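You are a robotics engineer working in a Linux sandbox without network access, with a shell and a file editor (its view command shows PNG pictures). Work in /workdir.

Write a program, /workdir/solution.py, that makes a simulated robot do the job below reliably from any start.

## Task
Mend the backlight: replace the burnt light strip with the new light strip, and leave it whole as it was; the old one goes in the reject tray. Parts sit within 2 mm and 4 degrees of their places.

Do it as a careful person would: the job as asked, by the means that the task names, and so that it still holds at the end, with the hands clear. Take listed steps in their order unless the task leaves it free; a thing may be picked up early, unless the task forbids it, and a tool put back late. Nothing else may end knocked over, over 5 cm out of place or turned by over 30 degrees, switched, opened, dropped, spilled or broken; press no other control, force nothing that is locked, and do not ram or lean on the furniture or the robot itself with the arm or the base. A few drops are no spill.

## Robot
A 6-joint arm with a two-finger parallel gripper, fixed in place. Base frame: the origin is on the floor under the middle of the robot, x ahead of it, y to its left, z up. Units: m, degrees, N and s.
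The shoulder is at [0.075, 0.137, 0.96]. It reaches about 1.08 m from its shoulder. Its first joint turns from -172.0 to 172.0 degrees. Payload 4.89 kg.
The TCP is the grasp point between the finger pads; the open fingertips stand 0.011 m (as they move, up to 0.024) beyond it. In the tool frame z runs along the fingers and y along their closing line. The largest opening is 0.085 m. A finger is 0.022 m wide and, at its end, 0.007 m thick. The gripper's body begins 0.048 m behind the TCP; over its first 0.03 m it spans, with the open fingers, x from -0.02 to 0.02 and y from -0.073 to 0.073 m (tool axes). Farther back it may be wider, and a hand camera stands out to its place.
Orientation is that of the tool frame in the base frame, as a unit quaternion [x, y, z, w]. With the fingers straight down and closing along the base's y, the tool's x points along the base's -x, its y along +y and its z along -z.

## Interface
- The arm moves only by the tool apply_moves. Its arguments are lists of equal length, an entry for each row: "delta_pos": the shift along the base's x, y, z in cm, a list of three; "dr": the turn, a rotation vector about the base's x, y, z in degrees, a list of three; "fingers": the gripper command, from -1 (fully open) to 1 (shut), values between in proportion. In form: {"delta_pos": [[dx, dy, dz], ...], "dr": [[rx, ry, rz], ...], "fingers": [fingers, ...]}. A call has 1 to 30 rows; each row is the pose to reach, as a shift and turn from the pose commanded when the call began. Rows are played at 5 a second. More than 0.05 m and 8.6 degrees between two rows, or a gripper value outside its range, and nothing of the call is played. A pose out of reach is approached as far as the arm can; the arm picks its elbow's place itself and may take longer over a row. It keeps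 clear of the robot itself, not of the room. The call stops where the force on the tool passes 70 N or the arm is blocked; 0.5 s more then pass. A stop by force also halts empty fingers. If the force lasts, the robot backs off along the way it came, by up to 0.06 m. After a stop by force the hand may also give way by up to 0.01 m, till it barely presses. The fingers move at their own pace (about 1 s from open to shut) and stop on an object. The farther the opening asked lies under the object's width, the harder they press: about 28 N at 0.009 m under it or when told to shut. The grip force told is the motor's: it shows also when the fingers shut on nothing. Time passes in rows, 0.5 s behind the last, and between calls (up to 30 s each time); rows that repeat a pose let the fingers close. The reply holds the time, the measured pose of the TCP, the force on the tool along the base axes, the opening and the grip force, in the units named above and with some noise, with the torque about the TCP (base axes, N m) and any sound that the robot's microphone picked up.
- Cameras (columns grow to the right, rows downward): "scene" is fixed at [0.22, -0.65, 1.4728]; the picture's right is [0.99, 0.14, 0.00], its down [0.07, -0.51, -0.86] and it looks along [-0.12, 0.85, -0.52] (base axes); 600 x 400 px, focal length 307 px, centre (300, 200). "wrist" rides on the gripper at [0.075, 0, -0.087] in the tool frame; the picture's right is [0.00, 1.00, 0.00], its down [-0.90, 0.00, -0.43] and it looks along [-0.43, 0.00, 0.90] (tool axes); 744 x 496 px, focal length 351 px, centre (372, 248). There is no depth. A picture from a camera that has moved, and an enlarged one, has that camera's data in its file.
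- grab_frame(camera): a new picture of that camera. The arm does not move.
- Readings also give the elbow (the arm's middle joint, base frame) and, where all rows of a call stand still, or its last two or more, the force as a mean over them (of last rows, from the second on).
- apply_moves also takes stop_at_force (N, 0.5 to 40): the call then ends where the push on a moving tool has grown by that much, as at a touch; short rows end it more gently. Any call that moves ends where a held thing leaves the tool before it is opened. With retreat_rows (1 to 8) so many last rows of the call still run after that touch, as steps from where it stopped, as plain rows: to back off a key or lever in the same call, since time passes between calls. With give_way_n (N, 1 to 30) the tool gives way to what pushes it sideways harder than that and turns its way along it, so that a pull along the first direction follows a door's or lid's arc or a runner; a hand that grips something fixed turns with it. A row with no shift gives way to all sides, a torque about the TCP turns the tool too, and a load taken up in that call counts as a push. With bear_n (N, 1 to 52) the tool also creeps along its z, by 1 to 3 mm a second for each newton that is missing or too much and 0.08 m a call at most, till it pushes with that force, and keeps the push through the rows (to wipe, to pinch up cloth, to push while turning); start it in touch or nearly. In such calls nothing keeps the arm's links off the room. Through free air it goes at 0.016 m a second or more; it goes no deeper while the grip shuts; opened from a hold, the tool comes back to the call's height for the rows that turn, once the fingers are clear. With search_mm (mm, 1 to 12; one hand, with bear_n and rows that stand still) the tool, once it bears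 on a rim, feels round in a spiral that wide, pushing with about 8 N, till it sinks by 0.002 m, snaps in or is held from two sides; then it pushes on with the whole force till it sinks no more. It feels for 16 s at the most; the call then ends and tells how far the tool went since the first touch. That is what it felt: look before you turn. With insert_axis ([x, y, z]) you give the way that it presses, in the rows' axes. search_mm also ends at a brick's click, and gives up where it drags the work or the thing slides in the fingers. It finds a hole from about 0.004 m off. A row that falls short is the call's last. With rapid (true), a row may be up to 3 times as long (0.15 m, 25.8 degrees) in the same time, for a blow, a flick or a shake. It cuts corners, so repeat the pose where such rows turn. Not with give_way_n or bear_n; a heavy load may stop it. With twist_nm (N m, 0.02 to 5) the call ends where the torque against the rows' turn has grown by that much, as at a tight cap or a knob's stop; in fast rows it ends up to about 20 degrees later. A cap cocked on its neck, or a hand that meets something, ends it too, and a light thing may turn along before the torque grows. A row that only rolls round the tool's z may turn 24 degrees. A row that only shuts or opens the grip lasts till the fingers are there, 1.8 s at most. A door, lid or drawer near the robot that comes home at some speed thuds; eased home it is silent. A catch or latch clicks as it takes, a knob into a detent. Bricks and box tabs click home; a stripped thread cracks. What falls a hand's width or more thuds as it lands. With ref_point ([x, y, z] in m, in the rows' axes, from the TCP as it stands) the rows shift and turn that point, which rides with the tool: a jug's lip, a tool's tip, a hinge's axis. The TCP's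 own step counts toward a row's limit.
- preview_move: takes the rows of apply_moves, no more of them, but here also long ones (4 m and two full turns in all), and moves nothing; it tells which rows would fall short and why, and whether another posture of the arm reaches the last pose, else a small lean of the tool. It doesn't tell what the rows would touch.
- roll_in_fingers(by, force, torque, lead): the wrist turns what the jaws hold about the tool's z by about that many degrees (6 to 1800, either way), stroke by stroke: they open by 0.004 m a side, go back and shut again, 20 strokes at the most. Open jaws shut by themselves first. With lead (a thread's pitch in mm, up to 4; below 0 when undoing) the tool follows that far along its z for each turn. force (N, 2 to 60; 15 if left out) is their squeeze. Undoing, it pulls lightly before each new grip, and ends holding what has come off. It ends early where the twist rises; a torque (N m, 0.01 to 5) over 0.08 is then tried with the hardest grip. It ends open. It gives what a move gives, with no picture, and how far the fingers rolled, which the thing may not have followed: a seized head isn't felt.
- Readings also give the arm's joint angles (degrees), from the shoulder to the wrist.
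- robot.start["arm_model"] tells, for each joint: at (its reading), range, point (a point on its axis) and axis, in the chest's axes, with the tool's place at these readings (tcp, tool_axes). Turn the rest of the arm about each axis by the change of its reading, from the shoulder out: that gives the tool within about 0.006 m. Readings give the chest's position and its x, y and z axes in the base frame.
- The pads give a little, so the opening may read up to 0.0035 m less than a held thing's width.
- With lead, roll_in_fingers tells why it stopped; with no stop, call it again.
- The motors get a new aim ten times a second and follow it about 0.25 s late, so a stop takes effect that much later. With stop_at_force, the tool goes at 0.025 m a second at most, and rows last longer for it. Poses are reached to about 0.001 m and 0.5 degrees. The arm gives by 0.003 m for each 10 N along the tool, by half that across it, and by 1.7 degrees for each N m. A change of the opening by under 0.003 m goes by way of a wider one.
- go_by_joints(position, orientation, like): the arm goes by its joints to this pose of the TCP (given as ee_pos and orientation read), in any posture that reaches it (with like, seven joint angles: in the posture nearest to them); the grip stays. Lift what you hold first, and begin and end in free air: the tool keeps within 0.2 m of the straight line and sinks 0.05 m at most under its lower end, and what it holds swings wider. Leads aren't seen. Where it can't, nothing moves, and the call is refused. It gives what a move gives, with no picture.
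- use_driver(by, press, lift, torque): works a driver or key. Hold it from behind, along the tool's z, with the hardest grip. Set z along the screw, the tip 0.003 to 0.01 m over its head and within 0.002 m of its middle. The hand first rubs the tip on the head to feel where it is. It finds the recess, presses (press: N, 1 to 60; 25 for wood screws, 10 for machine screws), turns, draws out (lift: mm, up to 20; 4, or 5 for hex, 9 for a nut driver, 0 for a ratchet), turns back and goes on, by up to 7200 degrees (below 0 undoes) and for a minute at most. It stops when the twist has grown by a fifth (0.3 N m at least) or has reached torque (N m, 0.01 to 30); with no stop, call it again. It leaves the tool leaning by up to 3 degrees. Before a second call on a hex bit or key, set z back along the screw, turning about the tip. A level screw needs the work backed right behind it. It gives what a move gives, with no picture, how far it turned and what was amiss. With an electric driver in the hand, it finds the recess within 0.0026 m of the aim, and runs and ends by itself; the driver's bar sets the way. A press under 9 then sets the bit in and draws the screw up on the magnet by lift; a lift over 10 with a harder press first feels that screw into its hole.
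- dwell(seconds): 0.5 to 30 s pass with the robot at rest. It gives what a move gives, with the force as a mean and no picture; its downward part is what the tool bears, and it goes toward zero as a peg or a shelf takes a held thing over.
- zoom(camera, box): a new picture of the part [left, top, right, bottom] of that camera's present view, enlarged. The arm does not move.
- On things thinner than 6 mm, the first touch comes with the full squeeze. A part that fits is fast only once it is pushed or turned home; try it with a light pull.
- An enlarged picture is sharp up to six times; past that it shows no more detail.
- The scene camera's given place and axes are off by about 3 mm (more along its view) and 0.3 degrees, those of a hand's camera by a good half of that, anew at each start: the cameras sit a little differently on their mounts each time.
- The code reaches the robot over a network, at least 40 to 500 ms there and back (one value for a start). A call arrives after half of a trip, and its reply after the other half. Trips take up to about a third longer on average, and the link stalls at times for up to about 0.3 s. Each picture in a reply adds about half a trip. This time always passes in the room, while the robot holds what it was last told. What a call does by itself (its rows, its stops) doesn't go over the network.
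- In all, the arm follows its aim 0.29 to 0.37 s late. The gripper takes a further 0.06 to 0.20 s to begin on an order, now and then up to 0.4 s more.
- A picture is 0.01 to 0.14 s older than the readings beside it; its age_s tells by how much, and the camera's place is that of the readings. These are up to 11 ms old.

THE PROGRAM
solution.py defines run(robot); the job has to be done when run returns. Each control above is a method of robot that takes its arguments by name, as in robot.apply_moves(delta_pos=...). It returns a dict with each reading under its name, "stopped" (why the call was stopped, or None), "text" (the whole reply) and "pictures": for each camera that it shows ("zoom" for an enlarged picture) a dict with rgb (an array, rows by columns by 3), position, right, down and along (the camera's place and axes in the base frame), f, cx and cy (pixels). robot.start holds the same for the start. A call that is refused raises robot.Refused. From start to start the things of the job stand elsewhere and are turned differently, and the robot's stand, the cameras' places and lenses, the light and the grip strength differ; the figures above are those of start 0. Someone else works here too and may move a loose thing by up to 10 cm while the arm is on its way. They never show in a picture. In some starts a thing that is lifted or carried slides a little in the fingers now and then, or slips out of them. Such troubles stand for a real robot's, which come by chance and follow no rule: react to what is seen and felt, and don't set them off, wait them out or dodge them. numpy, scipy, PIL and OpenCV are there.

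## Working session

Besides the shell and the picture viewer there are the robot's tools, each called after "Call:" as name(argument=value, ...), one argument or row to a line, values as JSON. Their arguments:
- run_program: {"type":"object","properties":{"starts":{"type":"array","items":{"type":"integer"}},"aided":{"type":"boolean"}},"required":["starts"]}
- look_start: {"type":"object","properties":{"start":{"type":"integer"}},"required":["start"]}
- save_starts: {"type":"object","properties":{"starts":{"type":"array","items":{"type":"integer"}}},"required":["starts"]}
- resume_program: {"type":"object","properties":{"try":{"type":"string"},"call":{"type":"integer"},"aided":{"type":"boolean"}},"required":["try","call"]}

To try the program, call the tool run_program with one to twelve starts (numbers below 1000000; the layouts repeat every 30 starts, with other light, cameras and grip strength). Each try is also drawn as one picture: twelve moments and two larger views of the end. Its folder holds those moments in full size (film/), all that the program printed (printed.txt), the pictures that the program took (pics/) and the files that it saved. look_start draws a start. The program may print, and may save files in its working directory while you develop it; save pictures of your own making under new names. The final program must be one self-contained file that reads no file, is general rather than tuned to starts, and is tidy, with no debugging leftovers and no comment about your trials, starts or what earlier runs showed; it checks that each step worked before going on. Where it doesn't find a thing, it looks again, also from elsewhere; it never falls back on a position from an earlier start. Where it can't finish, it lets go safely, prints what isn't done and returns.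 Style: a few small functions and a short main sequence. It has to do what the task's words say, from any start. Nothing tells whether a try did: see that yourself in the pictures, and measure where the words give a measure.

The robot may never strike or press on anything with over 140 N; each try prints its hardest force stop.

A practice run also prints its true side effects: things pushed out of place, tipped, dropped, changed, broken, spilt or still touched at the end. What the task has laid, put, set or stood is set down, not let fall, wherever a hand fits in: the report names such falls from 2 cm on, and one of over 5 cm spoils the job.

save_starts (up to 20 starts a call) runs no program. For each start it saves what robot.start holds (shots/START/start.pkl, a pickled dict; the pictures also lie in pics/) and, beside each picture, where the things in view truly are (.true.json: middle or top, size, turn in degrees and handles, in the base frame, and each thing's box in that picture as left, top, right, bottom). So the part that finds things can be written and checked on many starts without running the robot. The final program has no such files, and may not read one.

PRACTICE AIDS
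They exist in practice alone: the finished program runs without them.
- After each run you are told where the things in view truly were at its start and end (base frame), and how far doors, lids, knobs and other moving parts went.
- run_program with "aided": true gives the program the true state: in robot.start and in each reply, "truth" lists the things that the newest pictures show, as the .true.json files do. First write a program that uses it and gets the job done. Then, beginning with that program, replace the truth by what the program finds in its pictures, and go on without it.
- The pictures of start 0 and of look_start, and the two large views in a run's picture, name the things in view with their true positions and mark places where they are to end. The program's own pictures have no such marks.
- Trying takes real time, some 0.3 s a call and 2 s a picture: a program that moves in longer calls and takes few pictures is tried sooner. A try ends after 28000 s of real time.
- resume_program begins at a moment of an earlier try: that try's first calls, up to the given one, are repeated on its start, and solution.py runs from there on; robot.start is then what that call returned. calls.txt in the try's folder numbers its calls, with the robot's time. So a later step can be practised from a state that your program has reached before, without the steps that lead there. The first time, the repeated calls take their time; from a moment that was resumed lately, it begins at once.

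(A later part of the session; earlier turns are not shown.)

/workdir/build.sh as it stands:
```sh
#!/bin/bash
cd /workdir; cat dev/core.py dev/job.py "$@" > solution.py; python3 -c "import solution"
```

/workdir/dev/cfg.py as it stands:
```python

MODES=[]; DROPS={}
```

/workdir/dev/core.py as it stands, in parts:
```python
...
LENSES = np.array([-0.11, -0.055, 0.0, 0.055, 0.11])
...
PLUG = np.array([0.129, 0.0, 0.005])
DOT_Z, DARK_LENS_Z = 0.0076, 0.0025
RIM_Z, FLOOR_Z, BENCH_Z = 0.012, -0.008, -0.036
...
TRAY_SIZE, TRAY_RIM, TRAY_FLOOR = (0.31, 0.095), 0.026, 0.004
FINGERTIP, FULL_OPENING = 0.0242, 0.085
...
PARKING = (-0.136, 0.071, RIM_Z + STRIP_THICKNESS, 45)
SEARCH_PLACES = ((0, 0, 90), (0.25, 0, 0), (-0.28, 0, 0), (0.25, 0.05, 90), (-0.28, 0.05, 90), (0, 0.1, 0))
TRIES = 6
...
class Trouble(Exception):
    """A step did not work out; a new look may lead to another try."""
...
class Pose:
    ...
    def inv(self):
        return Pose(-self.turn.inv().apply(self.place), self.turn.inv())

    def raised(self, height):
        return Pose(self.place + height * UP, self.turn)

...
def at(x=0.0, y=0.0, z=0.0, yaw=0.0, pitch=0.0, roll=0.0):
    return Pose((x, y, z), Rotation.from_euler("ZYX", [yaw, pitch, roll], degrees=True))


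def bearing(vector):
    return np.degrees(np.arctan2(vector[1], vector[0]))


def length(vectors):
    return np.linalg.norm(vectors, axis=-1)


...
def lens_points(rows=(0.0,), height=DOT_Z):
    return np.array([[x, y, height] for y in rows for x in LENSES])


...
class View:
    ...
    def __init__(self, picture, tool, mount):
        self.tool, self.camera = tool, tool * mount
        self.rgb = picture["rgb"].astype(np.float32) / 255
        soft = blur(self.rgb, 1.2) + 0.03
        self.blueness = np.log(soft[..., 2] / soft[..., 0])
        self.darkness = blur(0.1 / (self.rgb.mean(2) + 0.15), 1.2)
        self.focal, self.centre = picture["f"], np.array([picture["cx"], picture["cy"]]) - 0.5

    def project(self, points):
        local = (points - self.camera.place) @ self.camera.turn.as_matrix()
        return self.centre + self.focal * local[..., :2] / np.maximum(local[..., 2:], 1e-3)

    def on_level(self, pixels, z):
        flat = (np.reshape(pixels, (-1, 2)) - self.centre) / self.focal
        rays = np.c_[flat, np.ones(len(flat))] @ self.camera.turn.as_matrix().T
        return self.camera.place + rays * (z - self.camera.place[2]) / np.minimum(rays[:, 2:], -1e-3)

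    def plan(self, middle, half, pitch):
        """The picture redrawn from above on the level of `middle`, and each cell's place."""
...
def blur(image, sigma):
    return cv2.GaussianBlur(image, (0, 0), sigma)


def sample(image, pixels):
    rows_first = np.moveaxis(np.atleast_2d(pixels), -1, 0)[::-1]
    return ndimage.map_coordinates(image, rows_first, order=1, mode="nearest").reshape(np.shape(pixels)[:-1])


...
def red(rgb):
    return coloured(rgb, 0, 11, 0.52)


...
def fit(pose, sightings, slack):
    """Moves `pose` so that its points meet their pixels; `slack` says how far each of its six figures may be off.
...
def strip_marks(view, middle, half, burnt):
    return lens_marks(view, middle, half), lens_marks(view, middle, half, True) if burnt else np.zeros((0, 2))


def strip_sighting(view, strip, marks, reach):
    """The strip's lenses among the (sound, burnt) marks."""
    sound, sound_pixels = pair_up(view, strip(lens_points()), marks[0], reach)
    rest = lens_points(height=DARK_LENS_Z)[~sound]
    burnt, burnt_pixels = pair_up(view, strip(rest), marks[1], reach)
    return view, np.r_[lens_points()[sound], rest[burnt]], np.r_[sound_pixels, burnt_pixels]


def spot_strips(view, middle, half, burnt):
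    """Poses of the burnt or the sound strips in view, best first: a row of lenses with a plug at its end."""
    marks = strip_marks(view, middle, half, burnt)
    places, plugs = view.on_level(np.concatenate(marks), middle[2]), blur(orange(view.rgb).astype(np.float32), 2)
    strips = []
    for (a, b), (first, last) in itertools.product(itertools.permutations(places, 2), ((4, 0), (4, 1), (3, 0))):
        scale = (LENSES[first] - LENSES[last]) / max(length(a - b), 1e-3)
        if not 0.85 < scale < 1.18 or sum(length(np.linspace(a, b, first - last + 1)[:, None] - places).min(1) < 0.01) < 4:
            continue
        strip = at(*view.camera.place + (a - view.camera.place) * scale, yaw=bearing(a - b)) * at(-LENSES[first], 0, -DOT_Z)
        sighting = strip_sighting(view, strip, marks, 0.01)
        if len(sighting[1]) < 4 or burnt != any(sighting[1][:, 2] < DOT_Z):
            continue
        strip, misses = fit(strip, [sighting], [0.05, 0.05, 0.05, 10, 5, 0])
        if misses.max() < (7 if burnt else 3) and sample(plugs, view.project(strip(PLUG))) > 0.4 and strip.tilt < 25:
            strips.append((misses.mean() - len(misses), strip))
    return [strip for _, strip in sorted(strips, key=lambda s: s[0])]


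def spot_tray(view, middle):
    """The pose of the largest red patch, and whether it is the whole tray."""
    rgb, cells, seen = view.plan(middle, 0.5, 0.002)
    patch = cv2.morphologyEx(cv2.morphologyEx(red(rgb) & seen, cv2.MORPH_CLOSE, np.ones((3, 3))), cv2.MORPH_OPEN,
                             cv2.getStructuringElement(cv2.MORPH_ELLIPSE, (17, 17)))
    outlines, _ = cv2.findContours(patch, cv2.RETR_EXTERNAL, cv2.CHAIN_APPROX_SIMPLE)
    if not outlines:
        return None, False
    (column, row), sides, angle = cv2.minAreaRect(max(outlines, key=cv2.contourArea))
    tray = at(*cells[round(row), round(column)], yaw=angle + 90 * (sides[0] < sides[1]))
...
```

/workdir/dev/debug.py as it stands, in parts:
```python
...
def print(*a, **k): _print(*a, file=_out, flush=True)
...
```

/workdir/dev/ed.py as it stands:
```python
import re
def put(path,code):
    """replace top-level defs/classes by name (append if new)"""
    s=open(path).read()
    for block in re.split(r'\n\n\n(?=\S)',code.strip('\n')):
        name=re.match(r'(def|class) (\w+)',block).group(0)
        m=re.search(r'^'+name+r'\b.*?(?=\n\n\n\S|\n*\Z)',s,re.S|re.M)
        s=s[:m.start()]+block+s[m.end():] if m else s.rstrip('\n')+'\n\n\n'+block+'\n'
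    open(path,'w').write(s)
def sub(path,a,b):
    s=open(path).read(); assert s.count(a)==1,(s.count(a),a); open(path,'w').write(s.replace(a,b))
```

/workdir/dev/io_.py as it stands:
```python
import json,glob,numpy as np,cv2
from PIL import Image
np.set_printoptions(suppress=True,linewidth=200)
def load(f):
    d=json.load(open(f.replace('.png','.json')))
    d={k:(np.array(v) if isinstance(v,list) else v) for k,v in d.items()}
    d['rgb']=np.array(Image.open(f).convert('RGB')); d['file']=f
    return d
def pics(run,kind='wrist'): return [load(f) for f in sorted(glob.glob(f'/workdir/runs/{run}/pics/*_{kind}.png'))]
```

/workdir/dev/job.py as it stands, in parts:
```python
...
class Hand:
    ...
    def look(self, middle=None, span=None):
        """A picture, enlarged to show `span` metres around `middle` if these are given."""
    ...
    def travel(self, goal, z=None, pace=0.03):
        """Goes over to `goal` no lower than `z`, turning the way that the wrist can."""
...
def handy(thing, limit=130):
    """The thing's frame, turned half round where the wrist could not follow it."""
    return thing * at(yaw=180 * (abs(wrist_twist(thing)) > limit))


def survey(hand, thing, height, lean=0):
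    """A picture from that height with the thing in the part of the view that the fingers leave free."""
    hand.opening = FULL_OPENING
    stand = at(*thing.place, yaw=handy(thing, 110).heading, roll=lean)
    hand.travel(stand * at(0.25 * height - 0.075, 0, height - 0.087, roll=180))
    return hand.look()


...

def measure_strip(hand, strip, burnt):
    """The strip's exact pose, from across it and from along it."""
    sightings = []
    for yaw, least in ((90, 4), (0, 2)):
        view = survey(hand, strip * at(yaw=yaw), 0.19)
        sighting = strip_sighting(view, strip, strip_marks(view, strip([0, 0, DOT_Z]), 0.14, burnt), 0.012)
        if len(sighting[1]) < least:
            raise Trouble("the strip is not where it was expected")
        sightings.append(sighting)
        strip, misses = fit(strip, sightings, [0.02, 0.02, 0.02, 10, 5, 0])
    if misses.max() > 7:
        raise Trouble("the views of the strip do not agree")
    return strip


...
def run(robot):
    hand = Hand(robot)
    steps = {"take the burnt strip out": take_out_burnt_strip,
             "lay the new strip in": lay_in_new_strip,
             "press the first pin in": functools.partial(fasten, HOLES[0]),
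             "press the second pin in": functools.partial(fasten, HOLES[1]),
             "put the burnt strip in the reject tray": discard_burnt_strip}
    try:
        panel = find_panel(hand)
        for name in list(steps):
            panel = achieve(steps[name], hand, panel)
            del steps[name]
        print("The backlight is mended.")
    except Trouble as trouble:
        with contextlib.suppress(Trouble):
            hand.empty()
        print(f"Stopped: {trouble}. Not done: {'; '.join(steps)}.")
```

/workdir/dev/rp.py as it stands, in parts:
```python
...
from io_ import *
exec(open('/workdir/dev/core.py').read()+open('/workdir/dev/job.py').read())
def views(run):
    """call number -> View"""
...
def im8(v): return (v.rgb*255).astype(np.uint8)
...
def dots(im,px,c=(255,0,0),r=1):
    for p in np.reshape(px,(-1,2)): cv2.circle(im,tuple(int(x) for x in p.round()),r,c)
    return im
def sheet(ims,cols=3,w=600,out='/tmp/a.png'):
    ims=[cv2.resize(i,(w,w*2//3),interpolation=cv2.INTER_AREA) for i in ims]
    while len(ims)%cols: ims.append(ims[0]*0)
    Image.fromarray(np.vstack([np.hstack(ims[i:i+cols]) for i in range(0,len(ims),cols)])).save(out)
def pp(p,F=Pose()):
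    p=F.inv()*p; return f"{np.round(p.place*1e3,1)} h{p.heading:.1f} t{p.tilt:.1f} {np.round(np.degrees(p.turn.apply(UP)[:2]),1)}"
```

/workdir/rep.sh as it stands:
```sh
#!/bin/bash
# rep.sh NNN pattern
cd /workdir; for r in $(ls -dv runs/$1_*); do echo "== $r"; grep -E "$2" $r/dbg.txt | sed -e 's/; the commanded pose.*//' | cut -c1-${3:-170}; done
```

```bash
cd /workdir && ./rep.sh 020 "TROUBLE|Looking|Stopped|mended|left the|END|take_out|lay_in|fasten|discard" 150; grep -v "follow_panel" runs/020_start7/dbg.txt | cut -c1-170 | sed -n 12,60p
```

```text
== runs/020_start2
#17-80 take_out_burnt_strip  
#88-90 measure_strip TROUBLE the strip is not where it was expected TRUE new(255.2,0.1,-19.8)h90t0 bur(-135.8,70.5,16.2)h45t0
#95-97 measure_strip TROUBLE the strip is not where it was expected TRUE new(255.2,0.1,-19.8)h90t0 bur(-135.8,70.5,16.2)h45t0
#83-104 take_out_burnt_strip True 
#107-129 lay_in_new_strip  
#132-139 lay_in_new_strip True 
#142-186 fasten  
#189-194 fasten True 
#197-220 fasten TROUBLE a pin is missing
Looking again: a pin is missing.
#223-266 fasten  
#269-274 fasten True 
#277-310 discard_burnt_strip  
#313-328 discard_burnt_strip True 
The backlight is mended.
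END 328 calls 570.4 s  TRUE new(-0.1,-0.4,2.2)h-0t0 sup(-82.8,0.4,5.2)h1t0 bur(-288.6,-12.8,-27.8)h93t0
== runs/020_start7
#17-80 take_out_burnt_strip  
#86-88 measure_strip TROUBLE the strip is not where it was expected TRUE new(255.0,-0.2,-19.4)h90t0 bur(-136.7,70.7,16.6)h45t0
#91-93 measure_strip TROUBLE the strip is not where it was expected TRUE new(255.0,-0.2,-19.4)h90t0 bur(-136.7,70.7,16.6)h45t0
#83-104 take_out_burnt_strip True 
#107-129 lay_in_new_strip  
#132-139 lay_in_new_strip True 
#152-154 measure_strip TROUBLE the strip is not where it was expected TRUE new(-1.0,-0.0,2.6)h-0t0 bur(-136.7,70.7,16.6)h45t0
#142-193 fasten  
#196-201 fasten True 
#204-247 fasten  
#250-255 fasten True 
#270-272 measure_strip TROUBLE the strip is not where it was expected TRUE new(-0.3,0.7,2.6)h-0t0 bur(-136.7,70.7,16.6)h45t0
#258-296 discard_burnt_strip  
#299-338 find_tray TROUBLE the reject tray was not found TRUE rej(-281.7,-98.2,-32.4)h-1tNone rej(-281.7,-98.2,-23.4)h-1t0
#299-338 discard_burnt_strip TROUBLE the reject tray was not found
Looking again: the reject tray was not found.
#340-379 find_tray TROUBLE the reject tray was not found TRUE rej(-281.7,-98.2,-32.4)h-1tNone rej(-281.7,-98.2,-23.4)h-1t0
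#340-379 discard_burnt_strip TROUBLE the reject tray was not found
Looking again: the reject tray was not found.
#381-420 find_tray TROUBLE the reject tray was not found TRUE rej(-281.7,-98.2,-32.4)h-1tNone rej(-281.7,-98.2,-23.4)h-1t0
#381-420 discard_burnt_strip TROUBLE the reject tray was not found
Looking again: the reject tray was not found.
#422-461 find_tray TROUBLE the reject tray was not found TRUE rej(-281.7,-98.2,-32.4)h-1tNone rej(-281.7,-98.2,-23.4)h-1t0
#422-461 discard_burnt_strip TROUBLE the reject tray was not found
Looking again: the reject tray was not found.
#463-502 find_tray TROUBLE the reject tray was not found TRUE rej(-281.7,-98.2,-32.4)h-1tNone rej(-281.7,-98.2,-23.4)h-1t0
#463-502 discard_burnt_strip TROUBLE the reject tray was not found
Looking again: the reject tray was not found.
Stopped: no success in 6 tries. Not done: put the burnt strip in the reject tray.
END 502 calls 807.9 s  TRUE new(-0.3,0.7,2.6)h-0t0 sup(-83.0,0.0,5.6)h-0t0 bur(-279.6,-104.5,-27.4)h89t0
== runs/020_start9
#17-80 take_out_burnt_strip  
#86-90 measure_strip TROUBLE the views of the strip do not agree TRUE new(254.4,0.0,-19.7)h90t0 bur(-136.6,70.2,16.3)h45t0
#83-103 take_out_burnt_strip True 
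#106-128 lay_in_new_strip  
#131-138 lay_in_new_strip True 
#141-164 fasten TROUBLE a pin is missing
Looking again: a pin is missing.
#175-177 measure_strip TROUBLE the strip is not where it was expected TRUE new(-0.1,0.2,2.3)h-0t0 bur(-136.6,70.2,16.3)h45t0
#167-193 fasten TROUBLE a pin is missing
Looking again: a pin is missing.
#206-208 measure_strip TROUBLE the strip is not where it was expected TRUE new(-0.1,0.2,2.3)h-0t0 bur(-136.6,70.2,16.3)h45t0
#196-245 fasten  
#248-253 fasten True 
#264-266 measure_strip TROUBLE the strip is not where it was expected TRUE new(-0.1,0.2,2.3)h-0t0 bur(-135.9,70.9,16.3)h45t0
#269-271 measure_strip TROUBLE the strip is not where it was expected TRUE new(-0.1,0.2,2.3)h-0t0 bur(-135.9,70.9,16.3)h45t0
#256-305 fasten  
#308-313 fasten True 
#316-338 discard_burnt_strip TROUBLE the strip is held fast
Looking again: the strip is held fast.
#355-359 measure_strip TROUBLE the views of the strip do not agree TRUE new(-0.1,0.2,2.3)h-0t0 bur(-135.9,70.9,16.3)h45t0
#345-385 discard_burnt_strip  
#388-404 discard_burnt_strip True 
The backlight is mended.
END 404 calls 732.9 s  TRUE new(-0.1,0.2,2.3)h-0t0 sup(-82.1,0.2,5.3)h1t0 bur(-294.3,-81.7,-27.7)h88t0 bac(-0.1,0.2,-7.7)h-0t0
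== runs/020_start24
#19-82 take_out_burnt_strip  
#85-100 take_out_burnt_strip True 
#103-125 lay_in_new_strip  
#128-135 lay_in_new_strip True 
#148-150 measure_strip TROUBLE the strip is not where it was expected TRUE new(-0.4,-0.1,3.2)h0t0 bur(-136.2,70.4,17.2)h45t0
#138-187 fasten  
#190-195 fasten True 
#208-210 measure_strip TROUBLE the strip is not where it was expected TRUE new(-0.4,-0.1,3.2)h0t0 bur(-136.2,70.4,17.2)h45t0
#198-244 fasten  
#247-252 fasten True 
#255-288 discard_burnt_strip  
#291-344 discard_burnt_strip True 
The backlight is mended.
END 344 calls 632.5 s  TRUE new(-0.4,-0.1,3.2)h0t0 sup(-82.4,-0.2,6.2)h0t0 bur(-306.4,-73.5,-26.8)h101t0
#86-88 measure_strip TROUBLE the strip is not where it was expected TRUE new(255.0,-0.2,-19.4)h90t0 bur(-136.7,70.7,16.6)h45t0
#91-93 measure_strip TROUBLE the strip is not where it was expected TRUE new(255.0,-0.2,-19.4)h90t0 bur(-136.7,70.7,16.6)h45t0
#100-104 measure_strip (-136.2,70.2,13.0)h44.6t0.4  TRUE new(255.0,-0.2,-19.4)h90t0 bur(-136.7,70.7,16.6)h45t0
#83-104 take_out_burnt_strip True 
#110-114 measure_strip (254.8,-0.1,-21.7)h90.0t0.0  TRUE new(255.0,-0.2,-19.4)h90t0 bur(-136.7,70.7,16.6)h45t0
#124-124 held_strip was (-0.1,-0.0,18.5) is (0.2,-0.1,18.8) (0.0,-0.3,-1.1) TRUE [('(0.0,-0.2,17.0)', 1)]
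  #126 203s (-0.2,-0.5,20.2) F (0.2,0.6,1.5) w 0.0157   the force on 
#107-129 lay_in_new_strip  
#135-139 measure_strip (-0.3,0.3,0.0)h0.1t0.0  TRUE new(-1.0,-0.0,2.6)h-0t0 bur(-136.7,70.7,16.6)h45t0
#132-139 lay_in_new_strip True 
#142-147 measure_pin   TRUE sup(-196.1,12.8,19.6)h45t0
#152-154 measure_strip TROUBLE the strip is not where it was expected TRUE new(-1.0,-0.0,2.6)h-0t0 bur(-136.7,70.7,16.6)h45t0
#161-165 measure_strip (-136.5,70.1,12.9)h44.5t0.4  TRUE new(-1.0,-0.0,2.6)h-0t0 bur(-136.7,70.7,16.6)h45t0
#165-170 measure_pin (-78.1,128.7,14.1)h44.5t0.8  TRUE sup(-78.7,128.7,19.6)h45t0 sup(-196.1,12.8,19.6)h45t0
#181-182 held_pin was (-0.2,0.0,27.4) is (-0.2,0.0,27.4) (0.0,0.4,0.0) TRUE [('(0.1,-0.4,21.8)', 0)]
  #189 310s (82.6,0.1,33.2) F (1.3,0.8,-0.5) w 0.0089   the force on 
  #190 313s (82.5,0.1,27.3) F (-0.2,0.6,0.0) w 0.0089 snap  the force on 
#142-193 fasten  
#196-201 measure_pin (82.5,0.1,0.3)h-0.1t0.3  TRUE sup(82.5,-0.1,5.6)h-0t0 sup(-196.1,12.8,19.6)h45t0
#196-201 fasten True 
#204-209 measure_pin   TRUE sup(82.5,-0.1,5.6)h-0t0 sup(-196.1,12.8,19.6)h45t0
#220-224 measure_strip (-136.6,70.5,13.4)h44.6t0.2  TRUE new(-0.3,0.7,2.6)h-0t0 bur(-136.7,70.7,16.6)h45t0
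#224-229 measure_pin (-196.0,13.3,14.2)h44.6t0.3  TRUE sup(-196.1,12.8,19.6)h45t0
#239-240 held_pin was (-0.4,0.0,27.2) is (-0.4,-0.0,27.4) (0.0,0.4,0.0) TRUE [('(-0.4,0.1,20.8)', 0)]
  #243 403s (-82.5,0.1,33.5) F (0.0,-0.1,-1.2) w 0.0085   the force on 
  #244 407s (-82.6,0.0,27.2) F (-0.7,0.2,0.0) w 0.0085 snap  the force on 
#204-247 fasten  
#250-255 measure_pin (-82.6,0.2,0.0)h-0.0t1.5  TRUE sup(82.5,-0.1,5.6)h-0t0 sup(-83.0,0.0,5.6)h-0t0
#250-255 fasten True 
#258-263 find_tray (-280.3,-104.6,-32.0)h-90.9t0.0  TRUE rej(-281.7,-98.2,-32.4)h-1tNone rej(-281.7,-98.2,-23.4)h-1t0
#270-272 measure_strip TROUBLE the strip is not where it was expected TRUE new(-0.3,0.7,2.6)h-0t0 bur(-136.7,70.7,16.6)h45t0
#279-283 measure_strip (-136.6,70.2,13.2)h44.6t0.4  TRUE new(-0.3,0.7,2.6)h-0t0 bur(-136.7,70.7,16.6)h45t0
  #293 495s (-280.0,-105.0,-8.2) F (-0.2,0.5,1.0) w 0.0158   the force on 
#258-296 discard_burnt_strip  
#299-338 find_tray TROUBLE the reject tray was not found TRUE rej(-281.7,-98.2,-32.4)h-1tNone rej(-281.7,-98.2,-23.4)h-1t0
#299-338 discard_burnt_strip TROUBLE the reject tray was not found
Looking again: the reject tray was not found.
#340-379 find_tray TROUBLE the reject tray was not found TRUE rej(-281.7,-98.2,-32.4)h-1tNone rej(-281.7,-98.2,-23.4)h-1t0
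#340-379 discard_burnt_strip TROUBLE the reject tray was not found
Looking again: the reject tray was not found.
#381-420 find_tray TROUBLE the reject tray was not found TRUE rej(-281.7,-98.2,-32.4)h-1tNone rej(-281.7,-98.2,-23.4)h-1t0
#381-420 discard_burnt_strip TROUBLE the reject tray was not found
Looking again: the reject tray was not found.
#422-461 find_tray TROUBLE the reject tray was not found TRUE rej(-281.7,-98.2,-32.4)h-1tNone rej(-281.7,-98.2,-23.4)h-1t0
#422-461 discard_burnt_strip TROUBLE the reject tray was not found
Looking again: the reject tray was not found.
#463-502 find_tray TROUBLE the reject tray was not found TRUE rej(-281.7,-98.2,-32.4)h-1tNone rej(-281.7,-98.2,-23.4)h-1t0
#463-502 discard_burnt_strip TROUBLE the reject tray was not found
Looking again: the reject tray was not found.
```

```bash
cd /workdir && grep -E "measure_strip \(|held fast|#33[0-9] " runs/020_start9/dbg.txt runs/020_start2/dbg.txt | cut -c1-120; cat > /tmp/t.py <<'E'
exec(open('/workdir/dev/rp.py').read())
ims=[]
for run,n0 in (('020_start9',84),('020_start7',84),('020_start2',84),('020_start24',297)):
    V=views(run); n=min(k for k in V.idx if k>=n0); v=V[n]; F=V.frame
    mid=F.place if n0<200 else F([-0.3,-0.07,-0.03])
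    m=strip_marks(v,mid,0.32,True)
    im=dots(dots(im8(v),m[0],(0,255,0),4),m[1],(255,0,0),5)
    S=spot_strips(v,mid,0.32,True)
    print(run,n,[pp(s,F) for s in S[:4]])
    for s in S[:1]: dots(im,v.project(s(lens_points())),(0,0,255),8)
    ims.append(im)
sheet(ims,2,744)
E
python3 /tmp/t.py
```

```text
runs/020_start9/dbg.txt:#20-24 measure_strip (0.6,-0.5,-0.1)h-0.2t0.3  TRUE new(254.4,0.0,-19.7)h90t0 bur(-0.1,0.2,2.3)h
runs/020_start9/dbg.txt:#99-103 measure_strip (-136.0,69.6,12.7)h44.6t0.5  TRUE new(254.4,0.0,-19.7)h90t0 bur(-136.6,70.
runs/020_start9/dbg.txt:#109-113 measure_strip (255.1,-0.1,-21.9)h90.0t0.0  TRUE new(254.4,0.0,-19.7)h90t0 bur(-136.6,70
runs/020_start9/dbg.txt:#134-138 measure_strip (-0.2,0.4,-0.1)h0.1t0.1  TRUE new(-0.1,0.2,2.3)h-0t0 bur(-136.6,70.2,16.3
runs/020_start9/dbg.txt:#155-159 measure_strip (-0.4,0.1,-0.1)h0.0t0.2  TRUE new(-0.1,0.2,2.3)h-0t0 bur(-136.6,70.2,16.3
runs/020_start9/dbg.txt:#184-188 measure_strip (-0.2,0.1,0.3)h0.1t0.1  TRUE new(-0.1,0.2,2.3)h-0t0 bur(-136.6,70.2,16.3)
runs/020_start9/dbg.txt:#215-219 measure_strip (-135.7,69.7,12.6)h44.6t0.6  TRUE new(-0.1,0.2,2.3)h-0t0 bur(-136.6,70.2,
runs/020_start9/dbg.txt:#278-282 measure_strip (-135.5,69.9,13.0)h44.6t0.4  TRUE new(-0.1,0.2,2.3)h-0t0 bur(-135.9,70.9,
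runs/020_start9/dbg.txt:#326-331 measure_strip (-0.3,-59.7,0.0)h-0.1t0.4  TRUE new(-0.1,0.2,2.3)h-0t0 bur(-135.9,70.9,16
runs/020_start9/dbg.txt:  #338 613s (0.3,-60.2,18.3) F (-1.2,0.1,0.6) w 0.0161   the force on 
runs/020_start9/dbg.txt:#316-338 discard_burnt_strip TROUBLE the strip is held fast
runs/020_start9/dbg.txt:Looking again: the strip is held fast.
runs/020_start9/dbg.txt:#368-372 measure_strip (-135.6,69.6,12.8)h44.4t0.6  TRUE new(-0.1,0.2,2.3)h-0t0 bur(-135.9,70.9,
runs/020_start9/dbg.txt:#397-404 measure_strip (-293.1,-83.4,-33.5)h87.3t0.6  TRUE new(-0.1,0.2,2.3)h-0t0 bur(-294.3,-81
runs/020_start2/dbg.txt:#20-24 measure_strip (0.5,-0.5,-0.3)h-0.2t0.2  TRUE new(255.2,0.1,-19.8)h90t0 bur(-0.1,-0.4,2.2)
runs/020_start2/dbg.txt:#100-104 measure_strip (-135.7,69.7,12.3)h45.0t0.8  TRUE new(255.2,0.1,-19.8)h90t0 bur(-135.8,70
runs/020_start2/dbg.txt:#110-114 measure_strip (254.9,-0.3,-22.4)h90.0t0.1  TRUE new(255.2,0.1,-19.8)h90t0 bur(-135.8,70
runs/020_start2/dbg.txt:#135-139 measure_strip (0.3,-0.4,-0.2)h0.1t0.1  TRUE new(-0.1,-0.4,2.2)h-0t0 bur(-135.8,70.5,16.
runs/020_start2/dbg.txt:#158-162 measure_strip (-135.6,69.7,12.2)h45.0t0.9  TRUE new(-0.1,-0.4,2.2)h-0t0 bur(-135.8,70.5
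runs/020_start2/dbg.txt:#211-215 measure_strip (0.3,-0.3,0.1)h0.1t0.0  TRUE new(-0.1,-0.4,2.2)h-0t0 bur(-136.5,69.7,16.2
runs/020_start2/dbg.txt:#239-243 measure_strip (-136.0,69.4,12.4)h44.7t0.7  TRUE new(-0.1,-0.4,2.2)h-0t0 bur(-136.5,69.7
runs/020_start2/dbg.txt:#293-297 measure_strip (-136.0,69.0,12.4)h45.1t0.6  TRUE new(-0.1,-0.4,2.2)h-0t0 bur(-136.5,69.7
runs/020_start2/dbg.txt:#321-328 measure_strip (-288.1,-14.0,-33.7)h93.1t0.6  TRUE new(-0.1,-0.4,2.2)h-0t0 bur(-288.6,-1
020_start9 86 ['[ 5.  49.5 -5. ] h0.5 t5.2 [-5.2 -0. ]', '[ -1.9 -41.1  36.5] h-8.0 t13.3 [13.  -1.8]']
020_start7 86 []
020_start2 86 []
020_start24 298 []
```

View /tmp/a.png

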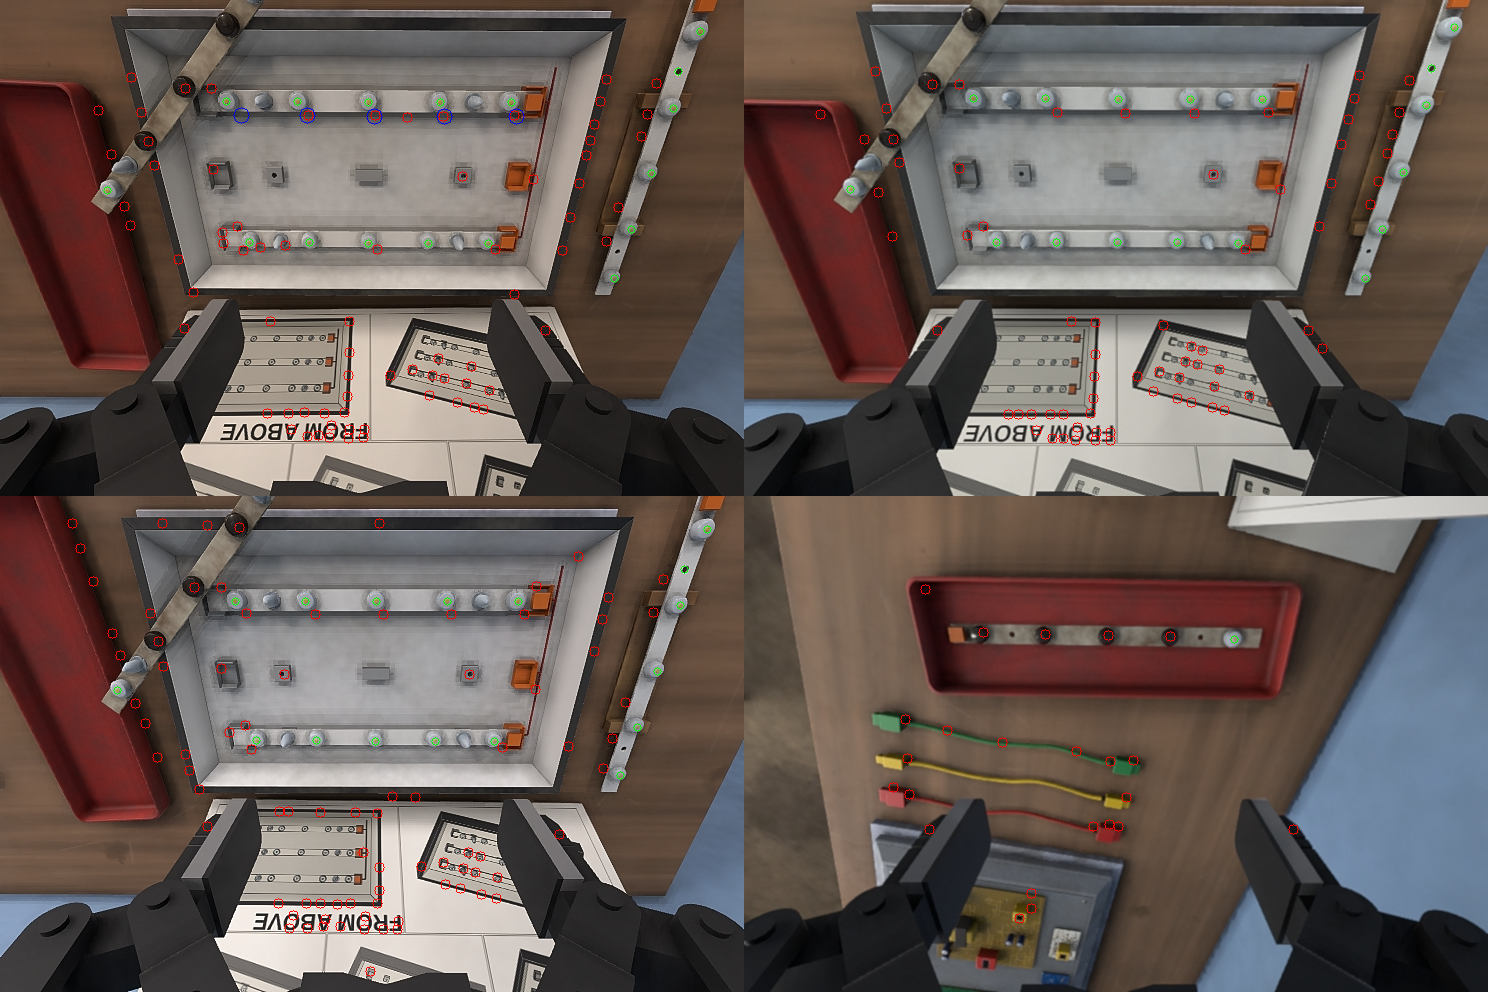

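```bash
cd /workdir && cat > /tmp/t.py <<'E'
exec(open('/workdir/dev/rp.py').read())
from multiprocessing import Pool
import pickle
def cands(view, middle, half, burnt):
    marks = strip_marks(view, middle, half, burnt)
    places = view.on_level(np.concatenate(marks), middle[2]); out=[]
    for (a, b), (first, last) in itertools.product(itertools.permutations(places, 2), ((4, 0), (4, 1), (3, 0))):
        scale = (LENSES[first] - LENSES[last]) / max(length(a - b), 1e-3)
        if not 0.85 < scale < 1.18 or sum(length(np.linspace(a, b, first - last + 1)[:, None] - places).min(1) < 0.01) < 4: continue
        strip = at(*view.camera.place + (a - view.camera.place) * scale, yaw=bearing(a - b)) * at(-LENSES[first], 0, -DOT_Z)
        s = strip_sighting(view, strip, marks, 0.01)
        if len(s[1]) < 4: continue
        strip, misses = fit(strip, [s], [0.05, 0.05, 0.05, 10, 5, 0])
        if misses.max() < (7 if burnt else 3) and strip.tilt < 25: out.append((strip,misses.max(),len(s[1])))
    return out
def job(run):
    V=views(run); R=[]
    for n,(e,f) in V.idx.items():
        if e['name']!='grab_frame' or not e['truth'] or n<14 or e['ee_pos'][2]<0.86: continue
        v=V[n]; mid=v.on_level([372,170],V.frame.place[2])[0]
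        grey=blur(v.rgb.mean(2),0.7)
        for s,m,k in cands(v,mid,0.32,True):
            lab='none'
            for t in e['truth']:
                if 'strip' in t['name']:
                    c=np.array(t['centre']); d=(s.heading-t['yaw'])%360-180
                    if length(v.project(c)-v.project(s([0,0,.003])))<9 and abs(d)<5: lab='burnt' if 'burnt' in t['name'] else 'sound'
            px=v.project(s([PLUG,PLUG*[-1,1,0]])); inside=((px>3)&(px<(741,493))).all()
            plug,tail=sample(v.blueness,px)
            disc=lens_points(height=0.005)[:,None]+0.003*np.array([[1,0,0],[-1,0,0],[0,1,0],[0,-1,0],[0,0,0]])
            L=np.median(sample(grey,v.project(s(disc))),1)
            bp=np.array([[x,y,0] for x in (-0.037,-0.0275,-0.018,0.018,0.0275,0.037) for y in (-0.003,0.003)])
            B=sample(grey,v.project(s(bp))); bb=np.median(sample(v.blueness,v.project(s(bp))))
            R.append((run,n,lab,inside,m,k,tail-plug,bb-plug,np.sort(L/np.median(B)),np.sort(B)[1]/np.median(B),bb,np.median(B)))
    return R
runs=[r.split('/')[-1] for r in sorted(glob.glob('/workdir/runs/01[89]_*')+glob.glob('/workdir/runs/020_*'))]
with Pool(8) as p: R=sum(p.map(job,runs),[])
pickle.dump(R,open('/tmp/R.pkl','wb'))
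for lab in ('burnt','sound','none'):
    S=[r for r in R if r[2]==lab and r[3]]; print(lab,len(S))
    for name,f in (('miss',lambda r:r[4]),('tail-plug',lambda r:r[6]),('board-plug',lambda r:r[7]),('dark2',lambda r:r[8][1]),('dark1',lambda r:r[8][0]),('even',lambda r:r[9]),('bb',lambda r:r[10]),('B',lambda r:r[11])):
        print('  ',name,np.percentile([f(r) for r in S],[0,1,5,25,50,75,95,99,100]).round(2))
E
nproc; time python3 /tmp/t.py
```

```text
2
burnt 710
   miss [0.25 0.6  1.15 1.62 2.03 3.53 5.04 6.23 6.82]
   tail-plug [0.6  0.66 0.72 0.85 1.23 1.28 1.32 1.34 1.41]
   board-plug [0.6  0.65 0.71 0.85 1.18 1.23 1.28 1.3  1.31]
   dark2 [0.18 0.2  0.22 0.24 0.25 0.26 0.29 0.31 0.38]
   dark1 [0.13 0.16 0.18 0.2  0.22 0.24 0.27 0.31 0.35]
   even [0.32 0.78 0.8  0.82 0.86 0.88 0.92 0.93 0.95]
   bb [-0.32 -0.31 -0.28 -0.22 -0.19 -0.17 -0.15 -0.14 -0.07]
   B [0.29 0.34 0.36 0.39 0.44 0.48 0.54 0.62 0.65]
sound 2346
   miss [0.03 0.04 0.06 0.1  0.13 0.18 0.3  6.19 6.94]
   tail-plug [-0.22  0.05  1.18  1.35  1.41  1.44  1.48  1.49  1.54]
   board-plug [-0.23  0.04  1.15  1.35  1.4   1.42  1.46  1.47  1.49]
   dark2 [0.08 0.66 0.79 0.83 0.85 0.87 0.9  0.91 1.25]
   dark1 [0.06 0.3  0.71 0.8  0.83 0.86 0.88 0.9  0.91]
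   even [0.21 0.85 0.97 0.97 0.98 0.98 0.99 0.99 0.99]
   bb [-0.13 -0.1  -0.1  -0.08 -0.02 -0.    0.03  0.03  0.06]
   B [0.41 0.55 0.6  0.65 0.7  0.73 0.79 0.89 0.96]
none 10146
   miss [0.01 0.03 0.06 0.11 0.25 3.11 6.25 6.85 7.  ]
   tail-plug [-1.72 -1.5  -1.45 -1.22 -0.07  0.04  0.49  0.96  1.59]
   board-plug [-0.58 -0.23 -0.12 -0.03 -0.01  0.02  0.49  0.95  1.53]
   dark2 [0.06 0.21 0.24 0.46 0.83 0.88 0.94 1.19 1.48]
   dark1 [0.01 0.08 0.16 0.25 0.66 0.83 0.9  0.94 1.42]
   even [0.08 0.29 0.5  0.75 0.85 0.97 0.98 0.99 0.99]
   bb [-0.53 -0.3  -0.22 -0.1  -0.04 -0.    0.03  0.07  0.16]
   B [0.05 0.17 0.29 0.47 0.61 0.68 0.76 0.81 0.96]
real	5m28.847s
user	10m19.839s
sys	0m22.278s
```

```bash
cd /workdir && python3 - <<'E'
import pickle,numpy as np,collections
R=pickle.load(open('/tmp/R.pkl','rb'))
ok=lambda r: r[3] and r[7]>0.45 and r[9]>0.7
for kind,test in (('burnt',lambda r:r[8][1]<0.45),('sound',lambda r:r[8][0]>0.55 and r[4]<3)):
    print(kind,collections.Counter(r[2] for r in R if ok(r) and test(r)))
    seen=set()
    for r in R:
        if ok(r) and test(r) and r[2]!=kind and (r[0],r[1]) not in seen and len(seen)<12: seen.add((r[0],r[1])); print('  ',r[:3],np.round(r[4:8],2),r[8].round(2),np.round(r[9:],2))
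E
```

```text
burnt Counter({'burnt': 705, 'none': 156})
   ('018_start12', 96, 'none') [2.9  4.   0.66 0.67] [0.23 0.23 0.25 0.29 1.32] [ 0.86 -0.28  0.45]
   ('018_start12', 98, 'none') [1.89 4.   0.86 0.88] [0.23 0.28 0.33 0.33 1.42] [ 0.82 -0.26  0.46]
   ('018_start12', 158, 'none') [2.3  4.   0.62 0.62] [0.23 0.25 0.27 0.3  1.32] [ 0.82 -0.28  0.51]
   ('018_start12', 160, 'none') [2.3  4.   0.86 0.86] [0.21 0.26 0.27 0.3  1.4 ] [ 0.84 -0.28  0.45]
   ('018_start13', 100, 'none') [2.38 4.   0.73 0.75] [0.24 0.27 0.32 0.6  1.45] [ 0.9  -0.2   0.47]
   ('018_start13', 102, 'none') [3.62 4.   0.83 0.84] [0.23 0.27 0.3  0.54 1.46] [ 0.83 -0.19  0.39]
   ('018_start13', 170, 'none') [2.3  4.   0.75 0.75] [0.19 0.24 0.29 0.55 1.34] [ 0.84 -0.21  0.46]
   ('018_start13', 172, 'none') [3.67 4.   0.84 0.84] [0.23 0.27 0.3  0.52 1.39] [ 0.79 -0.2   0.47]
   ('018_start14', 96, 'none') [1.72 4.   0.83 0.85] [0.28 0.29 0.31 0.37 1.43] [ 0.85 -0.2   0.47]
   ('018_start14', 98, 'none') [2.94 4.   0.74 0.76] [0.25 0.27 0.32 0.55 1.47] [ 0.82 -0.19  0.42]
   ('018_start14', 162, 'none') [2.07 4.   0.84 0.83] [0.25 0.26 0.3  0.33 1.34] [ 0.88 -0.22  0.51]
   ('018_start14', 164, 'none') [2.11 4.   0.74 0.73] [0.22 0.26 0.29 0.52 1.38] [ 0.81 -0.22  0.51]
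sound Counter({'sound': 2258, 'none': 32})
   ('018_start16', 164, 'none') [2.39 4.   0.43 0.51] [0.66 0.67 0.72 0.94 1.07] [0.81 0.08 0.23]
   ('018_start21', 96, 'none') [2.3  5.   0.43 0.51] [0.68 0.69 0.73 0.93 1.09] [0.79 0.06 0.21]
   ('019_start3', 91, 'none') [2.7  5.   0.43 0.51] [0.6  0.66 0.66 0.92 1.06] [0.88 0.1  0.2 ]
   ('019_start4', 89, 'none') [2.13 4.   0.43 0.49] [0.69 0.74 0.81 1.02 1.16] [0.81 0.03 0.22]
   ('019_start5', 64, 'none') [1.91 4.   0.53 0.47] [0.57 0.61 0.74 0.8  0.98] [ 0.91 -0.01  0.23]
   ('020_start2', 20, 'none') [1.06 4.   1.04 1.  ] [0.57 0.8  0.85 0.87 0.9 ] [0.8  0.02 0.24]
   ('020_start2', 197, 'none') [1.82 4.   0.53 0.51] [0.56 0.74 0.74 0.81 1.64] [0.88 0.03 0.44]
   ('020_start2', 313, 'none') [1.97 4.   0.49 0.47] [0.61 0.76 0.76 0.81 1.7 ] [0.94 0.03 0.43]
   ('020_start24', 22, 'none') [2.38 4.   0.53 0.51] [0.6  0.72 0.73 0.76 0.77] [0.96 0.08 0.38]
   ('020_start24', 206, 'none') [0.77 4.   0.54 0.52] [0.56 0.73 0.73 0.79 0.92] [0.96 0.08 0.34]
   ('020_start7', 86, 'none') [1.09 4.   0.54 0.51] [0.58 0.66 0.67 0.68 0.84] [0.92 0.05 0.41]
   ('020_start7', 132, 'none') [1.58 4.   0.69 0.65] [0.6  0.64 0.68 0.68 1.95] [0.93 0.05 0.32]
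```

```bash
cd /workdir && python3 - <<'E'
import sys; sys.path.insert(0,'/workdir/dev')
from ed import *
C,J='/workdir/dev/core.py','/workdir/dev/job.py'
sub(C,'self.blueness = np.log(soft[..., 2] / soft[..., 0])','self.grey, self.blueness = soft.mean(2), np.log(soft[..., 2] / soft[..., 0])')
sub(C,'def spot_strips(','''def shows_strip(view, strip, burnt):
    """Whether an even board with a plug is seen there, and dark lenses if and only if it is burnt."""
    board = view.project(strip([[x, y, 0] for x in (-0.037, -0.027, -0.018, 0.018, 0.027, 0.037) for y in (-0.003, 0.003)]))
    shades = np.sort(sample(view.grey, board))
    lenses = np.median([sample(view.grey, view.project(strip(lens_points(height=0.005) + [x, y, 0])))
                        for x in (-0.002, 0.002) for y in (-0.002, 0.002)], 0)
    plug = np.median(sample(view.blueness, board)) - sample(view.blueness, view.project(strip(PLUG)))
    return plug > 0.4 and shades[2] > 0.7 * shades[6] and burnt == (sum(lenses < 0.53 * shades[6]) > 1)


def spot_strips(''')
put(C,'''def spot_strips(view, middle, half, burnt):
    """Poses of the burnt or the sound strips in view, best first: rows of evenly spaced lenses."""
    marks, strips = strip_marks(view, middle, half, burnt), []
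    places = view.on_level(np.concatenate(marks), middle[2])
    for (a, b), (first, last) in itertools.product(itertools.permutations(places, 2), ((4, 0), (4, 1), (3, 0))):
        scale = (LENSES[first] - LENSES[last]) / max(length(a - b), 1e-3)
        if 0.85 < scale < 1.18 and sum(length(np.linspace(a, b, first - last + 1)[:, None] - places).min(1) < 0.01) > 3:
            lens = at(*view.camera.place + (a - view.camera.place) * scale, yaw=bearing(a - b))
            guess = lens * at(-LENSES[first], 0, -DOT_Z)
            sighting = strip_sighting(view, guess, marks, 0.01)
            strip, misses = fit(guess, [sighting], [0.05, 0.05, 0.05, 10, 5, 0])
            if len(sighting[1]) > 3 and misses.max() < 7 and strip.tilt < 25 and shows_strip(view, strip, burnt):
                strips.append((misses.mean() - len(misses), strip))
    return [strip for _, strip in sorted(strips, key=lambda s: s[0])]


def spot_tray(view, middle):
    """The pose of the largest red patch, and whether it is the whole tray."""
    rgb, cells, seen = view.plan(middle, 0.5, 0.002)
    patch = ndimage.binary_fill_holes(cv2.morphologyEx(red(rgb) & seen, cv2.MORPH_CLOSE, np.ones((3, 3))))
    patch = cv2.morphologyEx(patch.astype(np.uint8), cv2.MORPH_OPEN, cv2.getStructuringElement(cv2.MORPH_ELLIPSE, (17, 17)))
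    outlines, _ = cv2.findContours(patch, cv2.RETR_EXTERNAL, cv2.CHAIN_APPROX_SIMPLE)
    if not outlines:
        return None, False
    (column, row), sides, angle = cv2.minAreaRect(max(outlines, key=cv2.contourArea))
    tray = at(*cells[round(row), round(column)], yaw=angle + 90 * (sides[0] < sides[1]))
    return tray, abs(np.sort(sides)[::-1] * 0.002 - TRAY_SIZE).max() < 0.012
''')
put(J,'''def measure_strip(hand, strip, burnt):
    """The strip's exact pose, from across it and from along it."""
    sightings = []
    for yaw, least in ((90, 4), (0, 2)):
        view = survey(hand, strip * at(yaw=yaw), 0.19)
        sighting = strip_sighting(view, strip, strip_marks(view, strip([0, 0, DOT_Z]), 0.14, burnt), 0.012)
        if len(sighting[1]) < least:
            raise Trouble("the strip is not where it was expected")
        sightings.append(sighting)
        strip, misses = fit(strip, sightings, [0.02, 0.02, 0.02, 10, 5, 0])
    if misses.max() > 7 or not shows_strip(sightings[0][0], strip, burnt):
        raise Trouble("the views of the strip do not agree")
    return strip
''')
sub(C,'SEARCH_PLACES = ((0, 0, 90), (0.25, 0, 0), (-0.28, 0, 0), (0.25, 0.05, 90), (-0.28, 0.05, 90), (0, 0.1, 0))',
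 'SEARCH_PLACES = ((0, 0.07, 90), (0, 0, 0), (0.25, 0, 0), (-0.2, 0, 0), (0, -0.04, 90), (0.25, 0.05, 90), (-0.28, 0.05, 90))')
E
cat > /tmp/t.py <<'E'
exec(open('/workdir/dev/rp.py').read())
for run in ('020_start7','020_start24','020_start2','020_start9'):
    V=views(run); F=V.frame; k=0
    for n,(e,f) in V.idx.items():
        if n>255 and e['name']=='grab_frame' and F.inv()(e['ee_pos'])[0]<-0.2 and e['ee_pos'][2]>0.95 and k<7:
            v=V[n]; t,w=spot_tray(v,np.r_[e['ee_pos'][:2],F.place[2]+BENCH_Z+TRAY_RIM]); k+=1
            t0=time.time(); S=spot_strips(v,t.raised(-0.02).place,0.32,True)
            print(run,n,pp(t,F),w,[pp(s,F) for s in S[:1]],round(time.time()-t0,1))
E
python3 /tmp/t.py
```

```text
020_start7 261 [-281.5  -99.8  -10. ] h-90.8 t0.0 [0. 0.] True [] 0.3
020_start7 263 [-279.1 -100.3  -10. ] h-90.9 t0.0 [0. 0.] True [] 0.2
020_start7 265 [-280.7 -101.4  -10. ] h-90.9 t0.0 [0. 0.] True [] 0.2
020_start7 275 [-279.4  -99.2  -10. ] h-91.0 t0.0 [0. 0.] True [] 0.2
020_start7 279 [-280.5  -96.4  -10. ] h-90.9 t0.0 [0. 0.] True ['[-136.2   70.1   13.1] h43.7 t1.7 [1.2 1.2]'] 0.3
020_start7 302 [-282.   -98.7  -10. ] h-90.8 t0.0 [0. 0.] True ['[-278.7 -105.1  -30.2] h88.7 t0.3 [-0.  -0.3]'] 0.2
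020_start7 304 [-279.7 -100.2  -10. ] h-90.7 t0.0 [0. 0.] True ['[-279.6 -106.4  -34.3] h88.8 t0.8 [0.  0.8]'] 0.2
020_start24 258 [-307.2  -72.7  -10. ] h-78.9 t0.0 [0. 0.] True [] 0.2
020_start24 260 [-305.9  -74.1  -10. ] h-78.6 t0.0 [0. 0.] True [] 0.2
020_start24 267 [-305.6  -74.1  -10. ] h-78.6 t0.0 [0. 0.] True [] 0.2
020_start24 271 [-308.2  -71.7  -10. ] h-78.6 t0.0 [0. 0.] True ['[-136.    70.    12.9] h44.4 t0.9 [0.6 0.6]'] 0.5
020_start24 294 [-306.5  -73.3  -10. ] h-78.6 t0.0 [0. 0.] True ['[-305.4  -75.2  -33.2] h100.9 t0.3 [-0.1  0.3]'] 0.2
020_start24 296 [-306.   -74.1  -10. ] h-78.6 t0.0 [0. 0.] True ['[-305.6  -74.2  -34.6] h101.0 t0.5 [-0.1  0.4]'] 0.2
020_start24 298 [-307.9  -74.8  -10. ] h-78.6 t0.0 [0. 0.] True ['[-305.7  -74.2  -35.1] h101.2 t0.7 [-0.1  0.7]'] 0.2
020_start2 280 [-289.3  -13.1  -10. ] h-87.0 t0.0 [0. 0.] True [] 0.3
020_start2 282 [-288.1  -12.9  -10. ] h-86.9 t0.0 [0. 0.] True [] 0.3
020_start2 289 [-287.8  -13.4  -10. ] h-86.7 t0.0 [0. 0.] True [] 0.3
020_start2 293 [-290.4  -10.8  -10. ] h-86.7 t0.0 [0. 0.] True ['[-136.    69.4   12.4] h44.5 t1.9 [1.4 1.4]'] 0.4
020_start2 316 [-288.   -13.4  -10. ] h-86.8 t0.0 [0. 0.] True ['[-288.3  -13.9  -34.9] h93.1 t0.8 [-0.   0.8]'] 0.3
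020_start2 318 [-289.4  -12.7  -10. ] h-87.3 t0.0 [0. 0.] True ['[-288.8  -14.   -34.8] h93.1 t0.8 [-0.   0.8]'] 0.4
020_start9 274 [-292.8  -80.6  -10. ] h-92.4 t0.0 [0. 0.] True [] 0.3
020_start9 278 [-294.5  -78.9  -10. ] h-92.6 t0.0 [0. 0.] True ['[-135.1   69.6   13.1] h44.5 t0.4 [0.3 0.3]'] 0.4
020_start9 319 [-295.9  -80.5  -10. ] h-92.5 t0.0 [0. 0.] True [] 0.2
020_start9 321 [-294.2  -82.8  -10. ] h-92.4 t0.0 [0. 0.] True [] 0.2
020_start9 323 [-295.1  -81.4  -10. ] h-92.4 t0.0 [0. 0.] True [] 0.2
020_start9 348 [-294.3  -80.7  -10. ] h-92.5 t0.0 [0. 0.] True [] 0.3
020_start9 350 [-294.1  -81.9  -10. ] h-92.7 t0.0 [0. 0.] True [] 0.2
```

```bash
cd /workdir && python3 - <<'E'
import sys; sys.path.insert(0,'/workdir/dev')
from ed import *
C,J='/workdir/dev/core.py','/workdir/dev/job.py'
sub(J,'def survey(hand, thing, height, lean=0):','''def hover(hand, thing, height, lean=0):
    """Brings the camera to that height, with the thing in the part of its view that the fingers leave free."""
    hand.opening = FULL_OPENING
    stand = at(*thing.place, yaw=handy(thing, 110).heading, roll=lean)
    hand.travel(stand * at(0.25 * height - 0.075, 0, height - 0.087, roll=180))


def survey(hand, thing, height, lean=0):''')
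put(J,'''def survey(hand, thing, height, lean=0):
    hover(hand, thing, height, lean)
    return hand.look()
''')
sub(J,'''        print("The backlight is mended.")''','''        hover(hand, panel * at(-0.08, yaw=90), 0.3)
        print("The backlight is mended.")''')
E
./build.sh dev/debug.py dev/cfg.py
```

```text
(no output)
```

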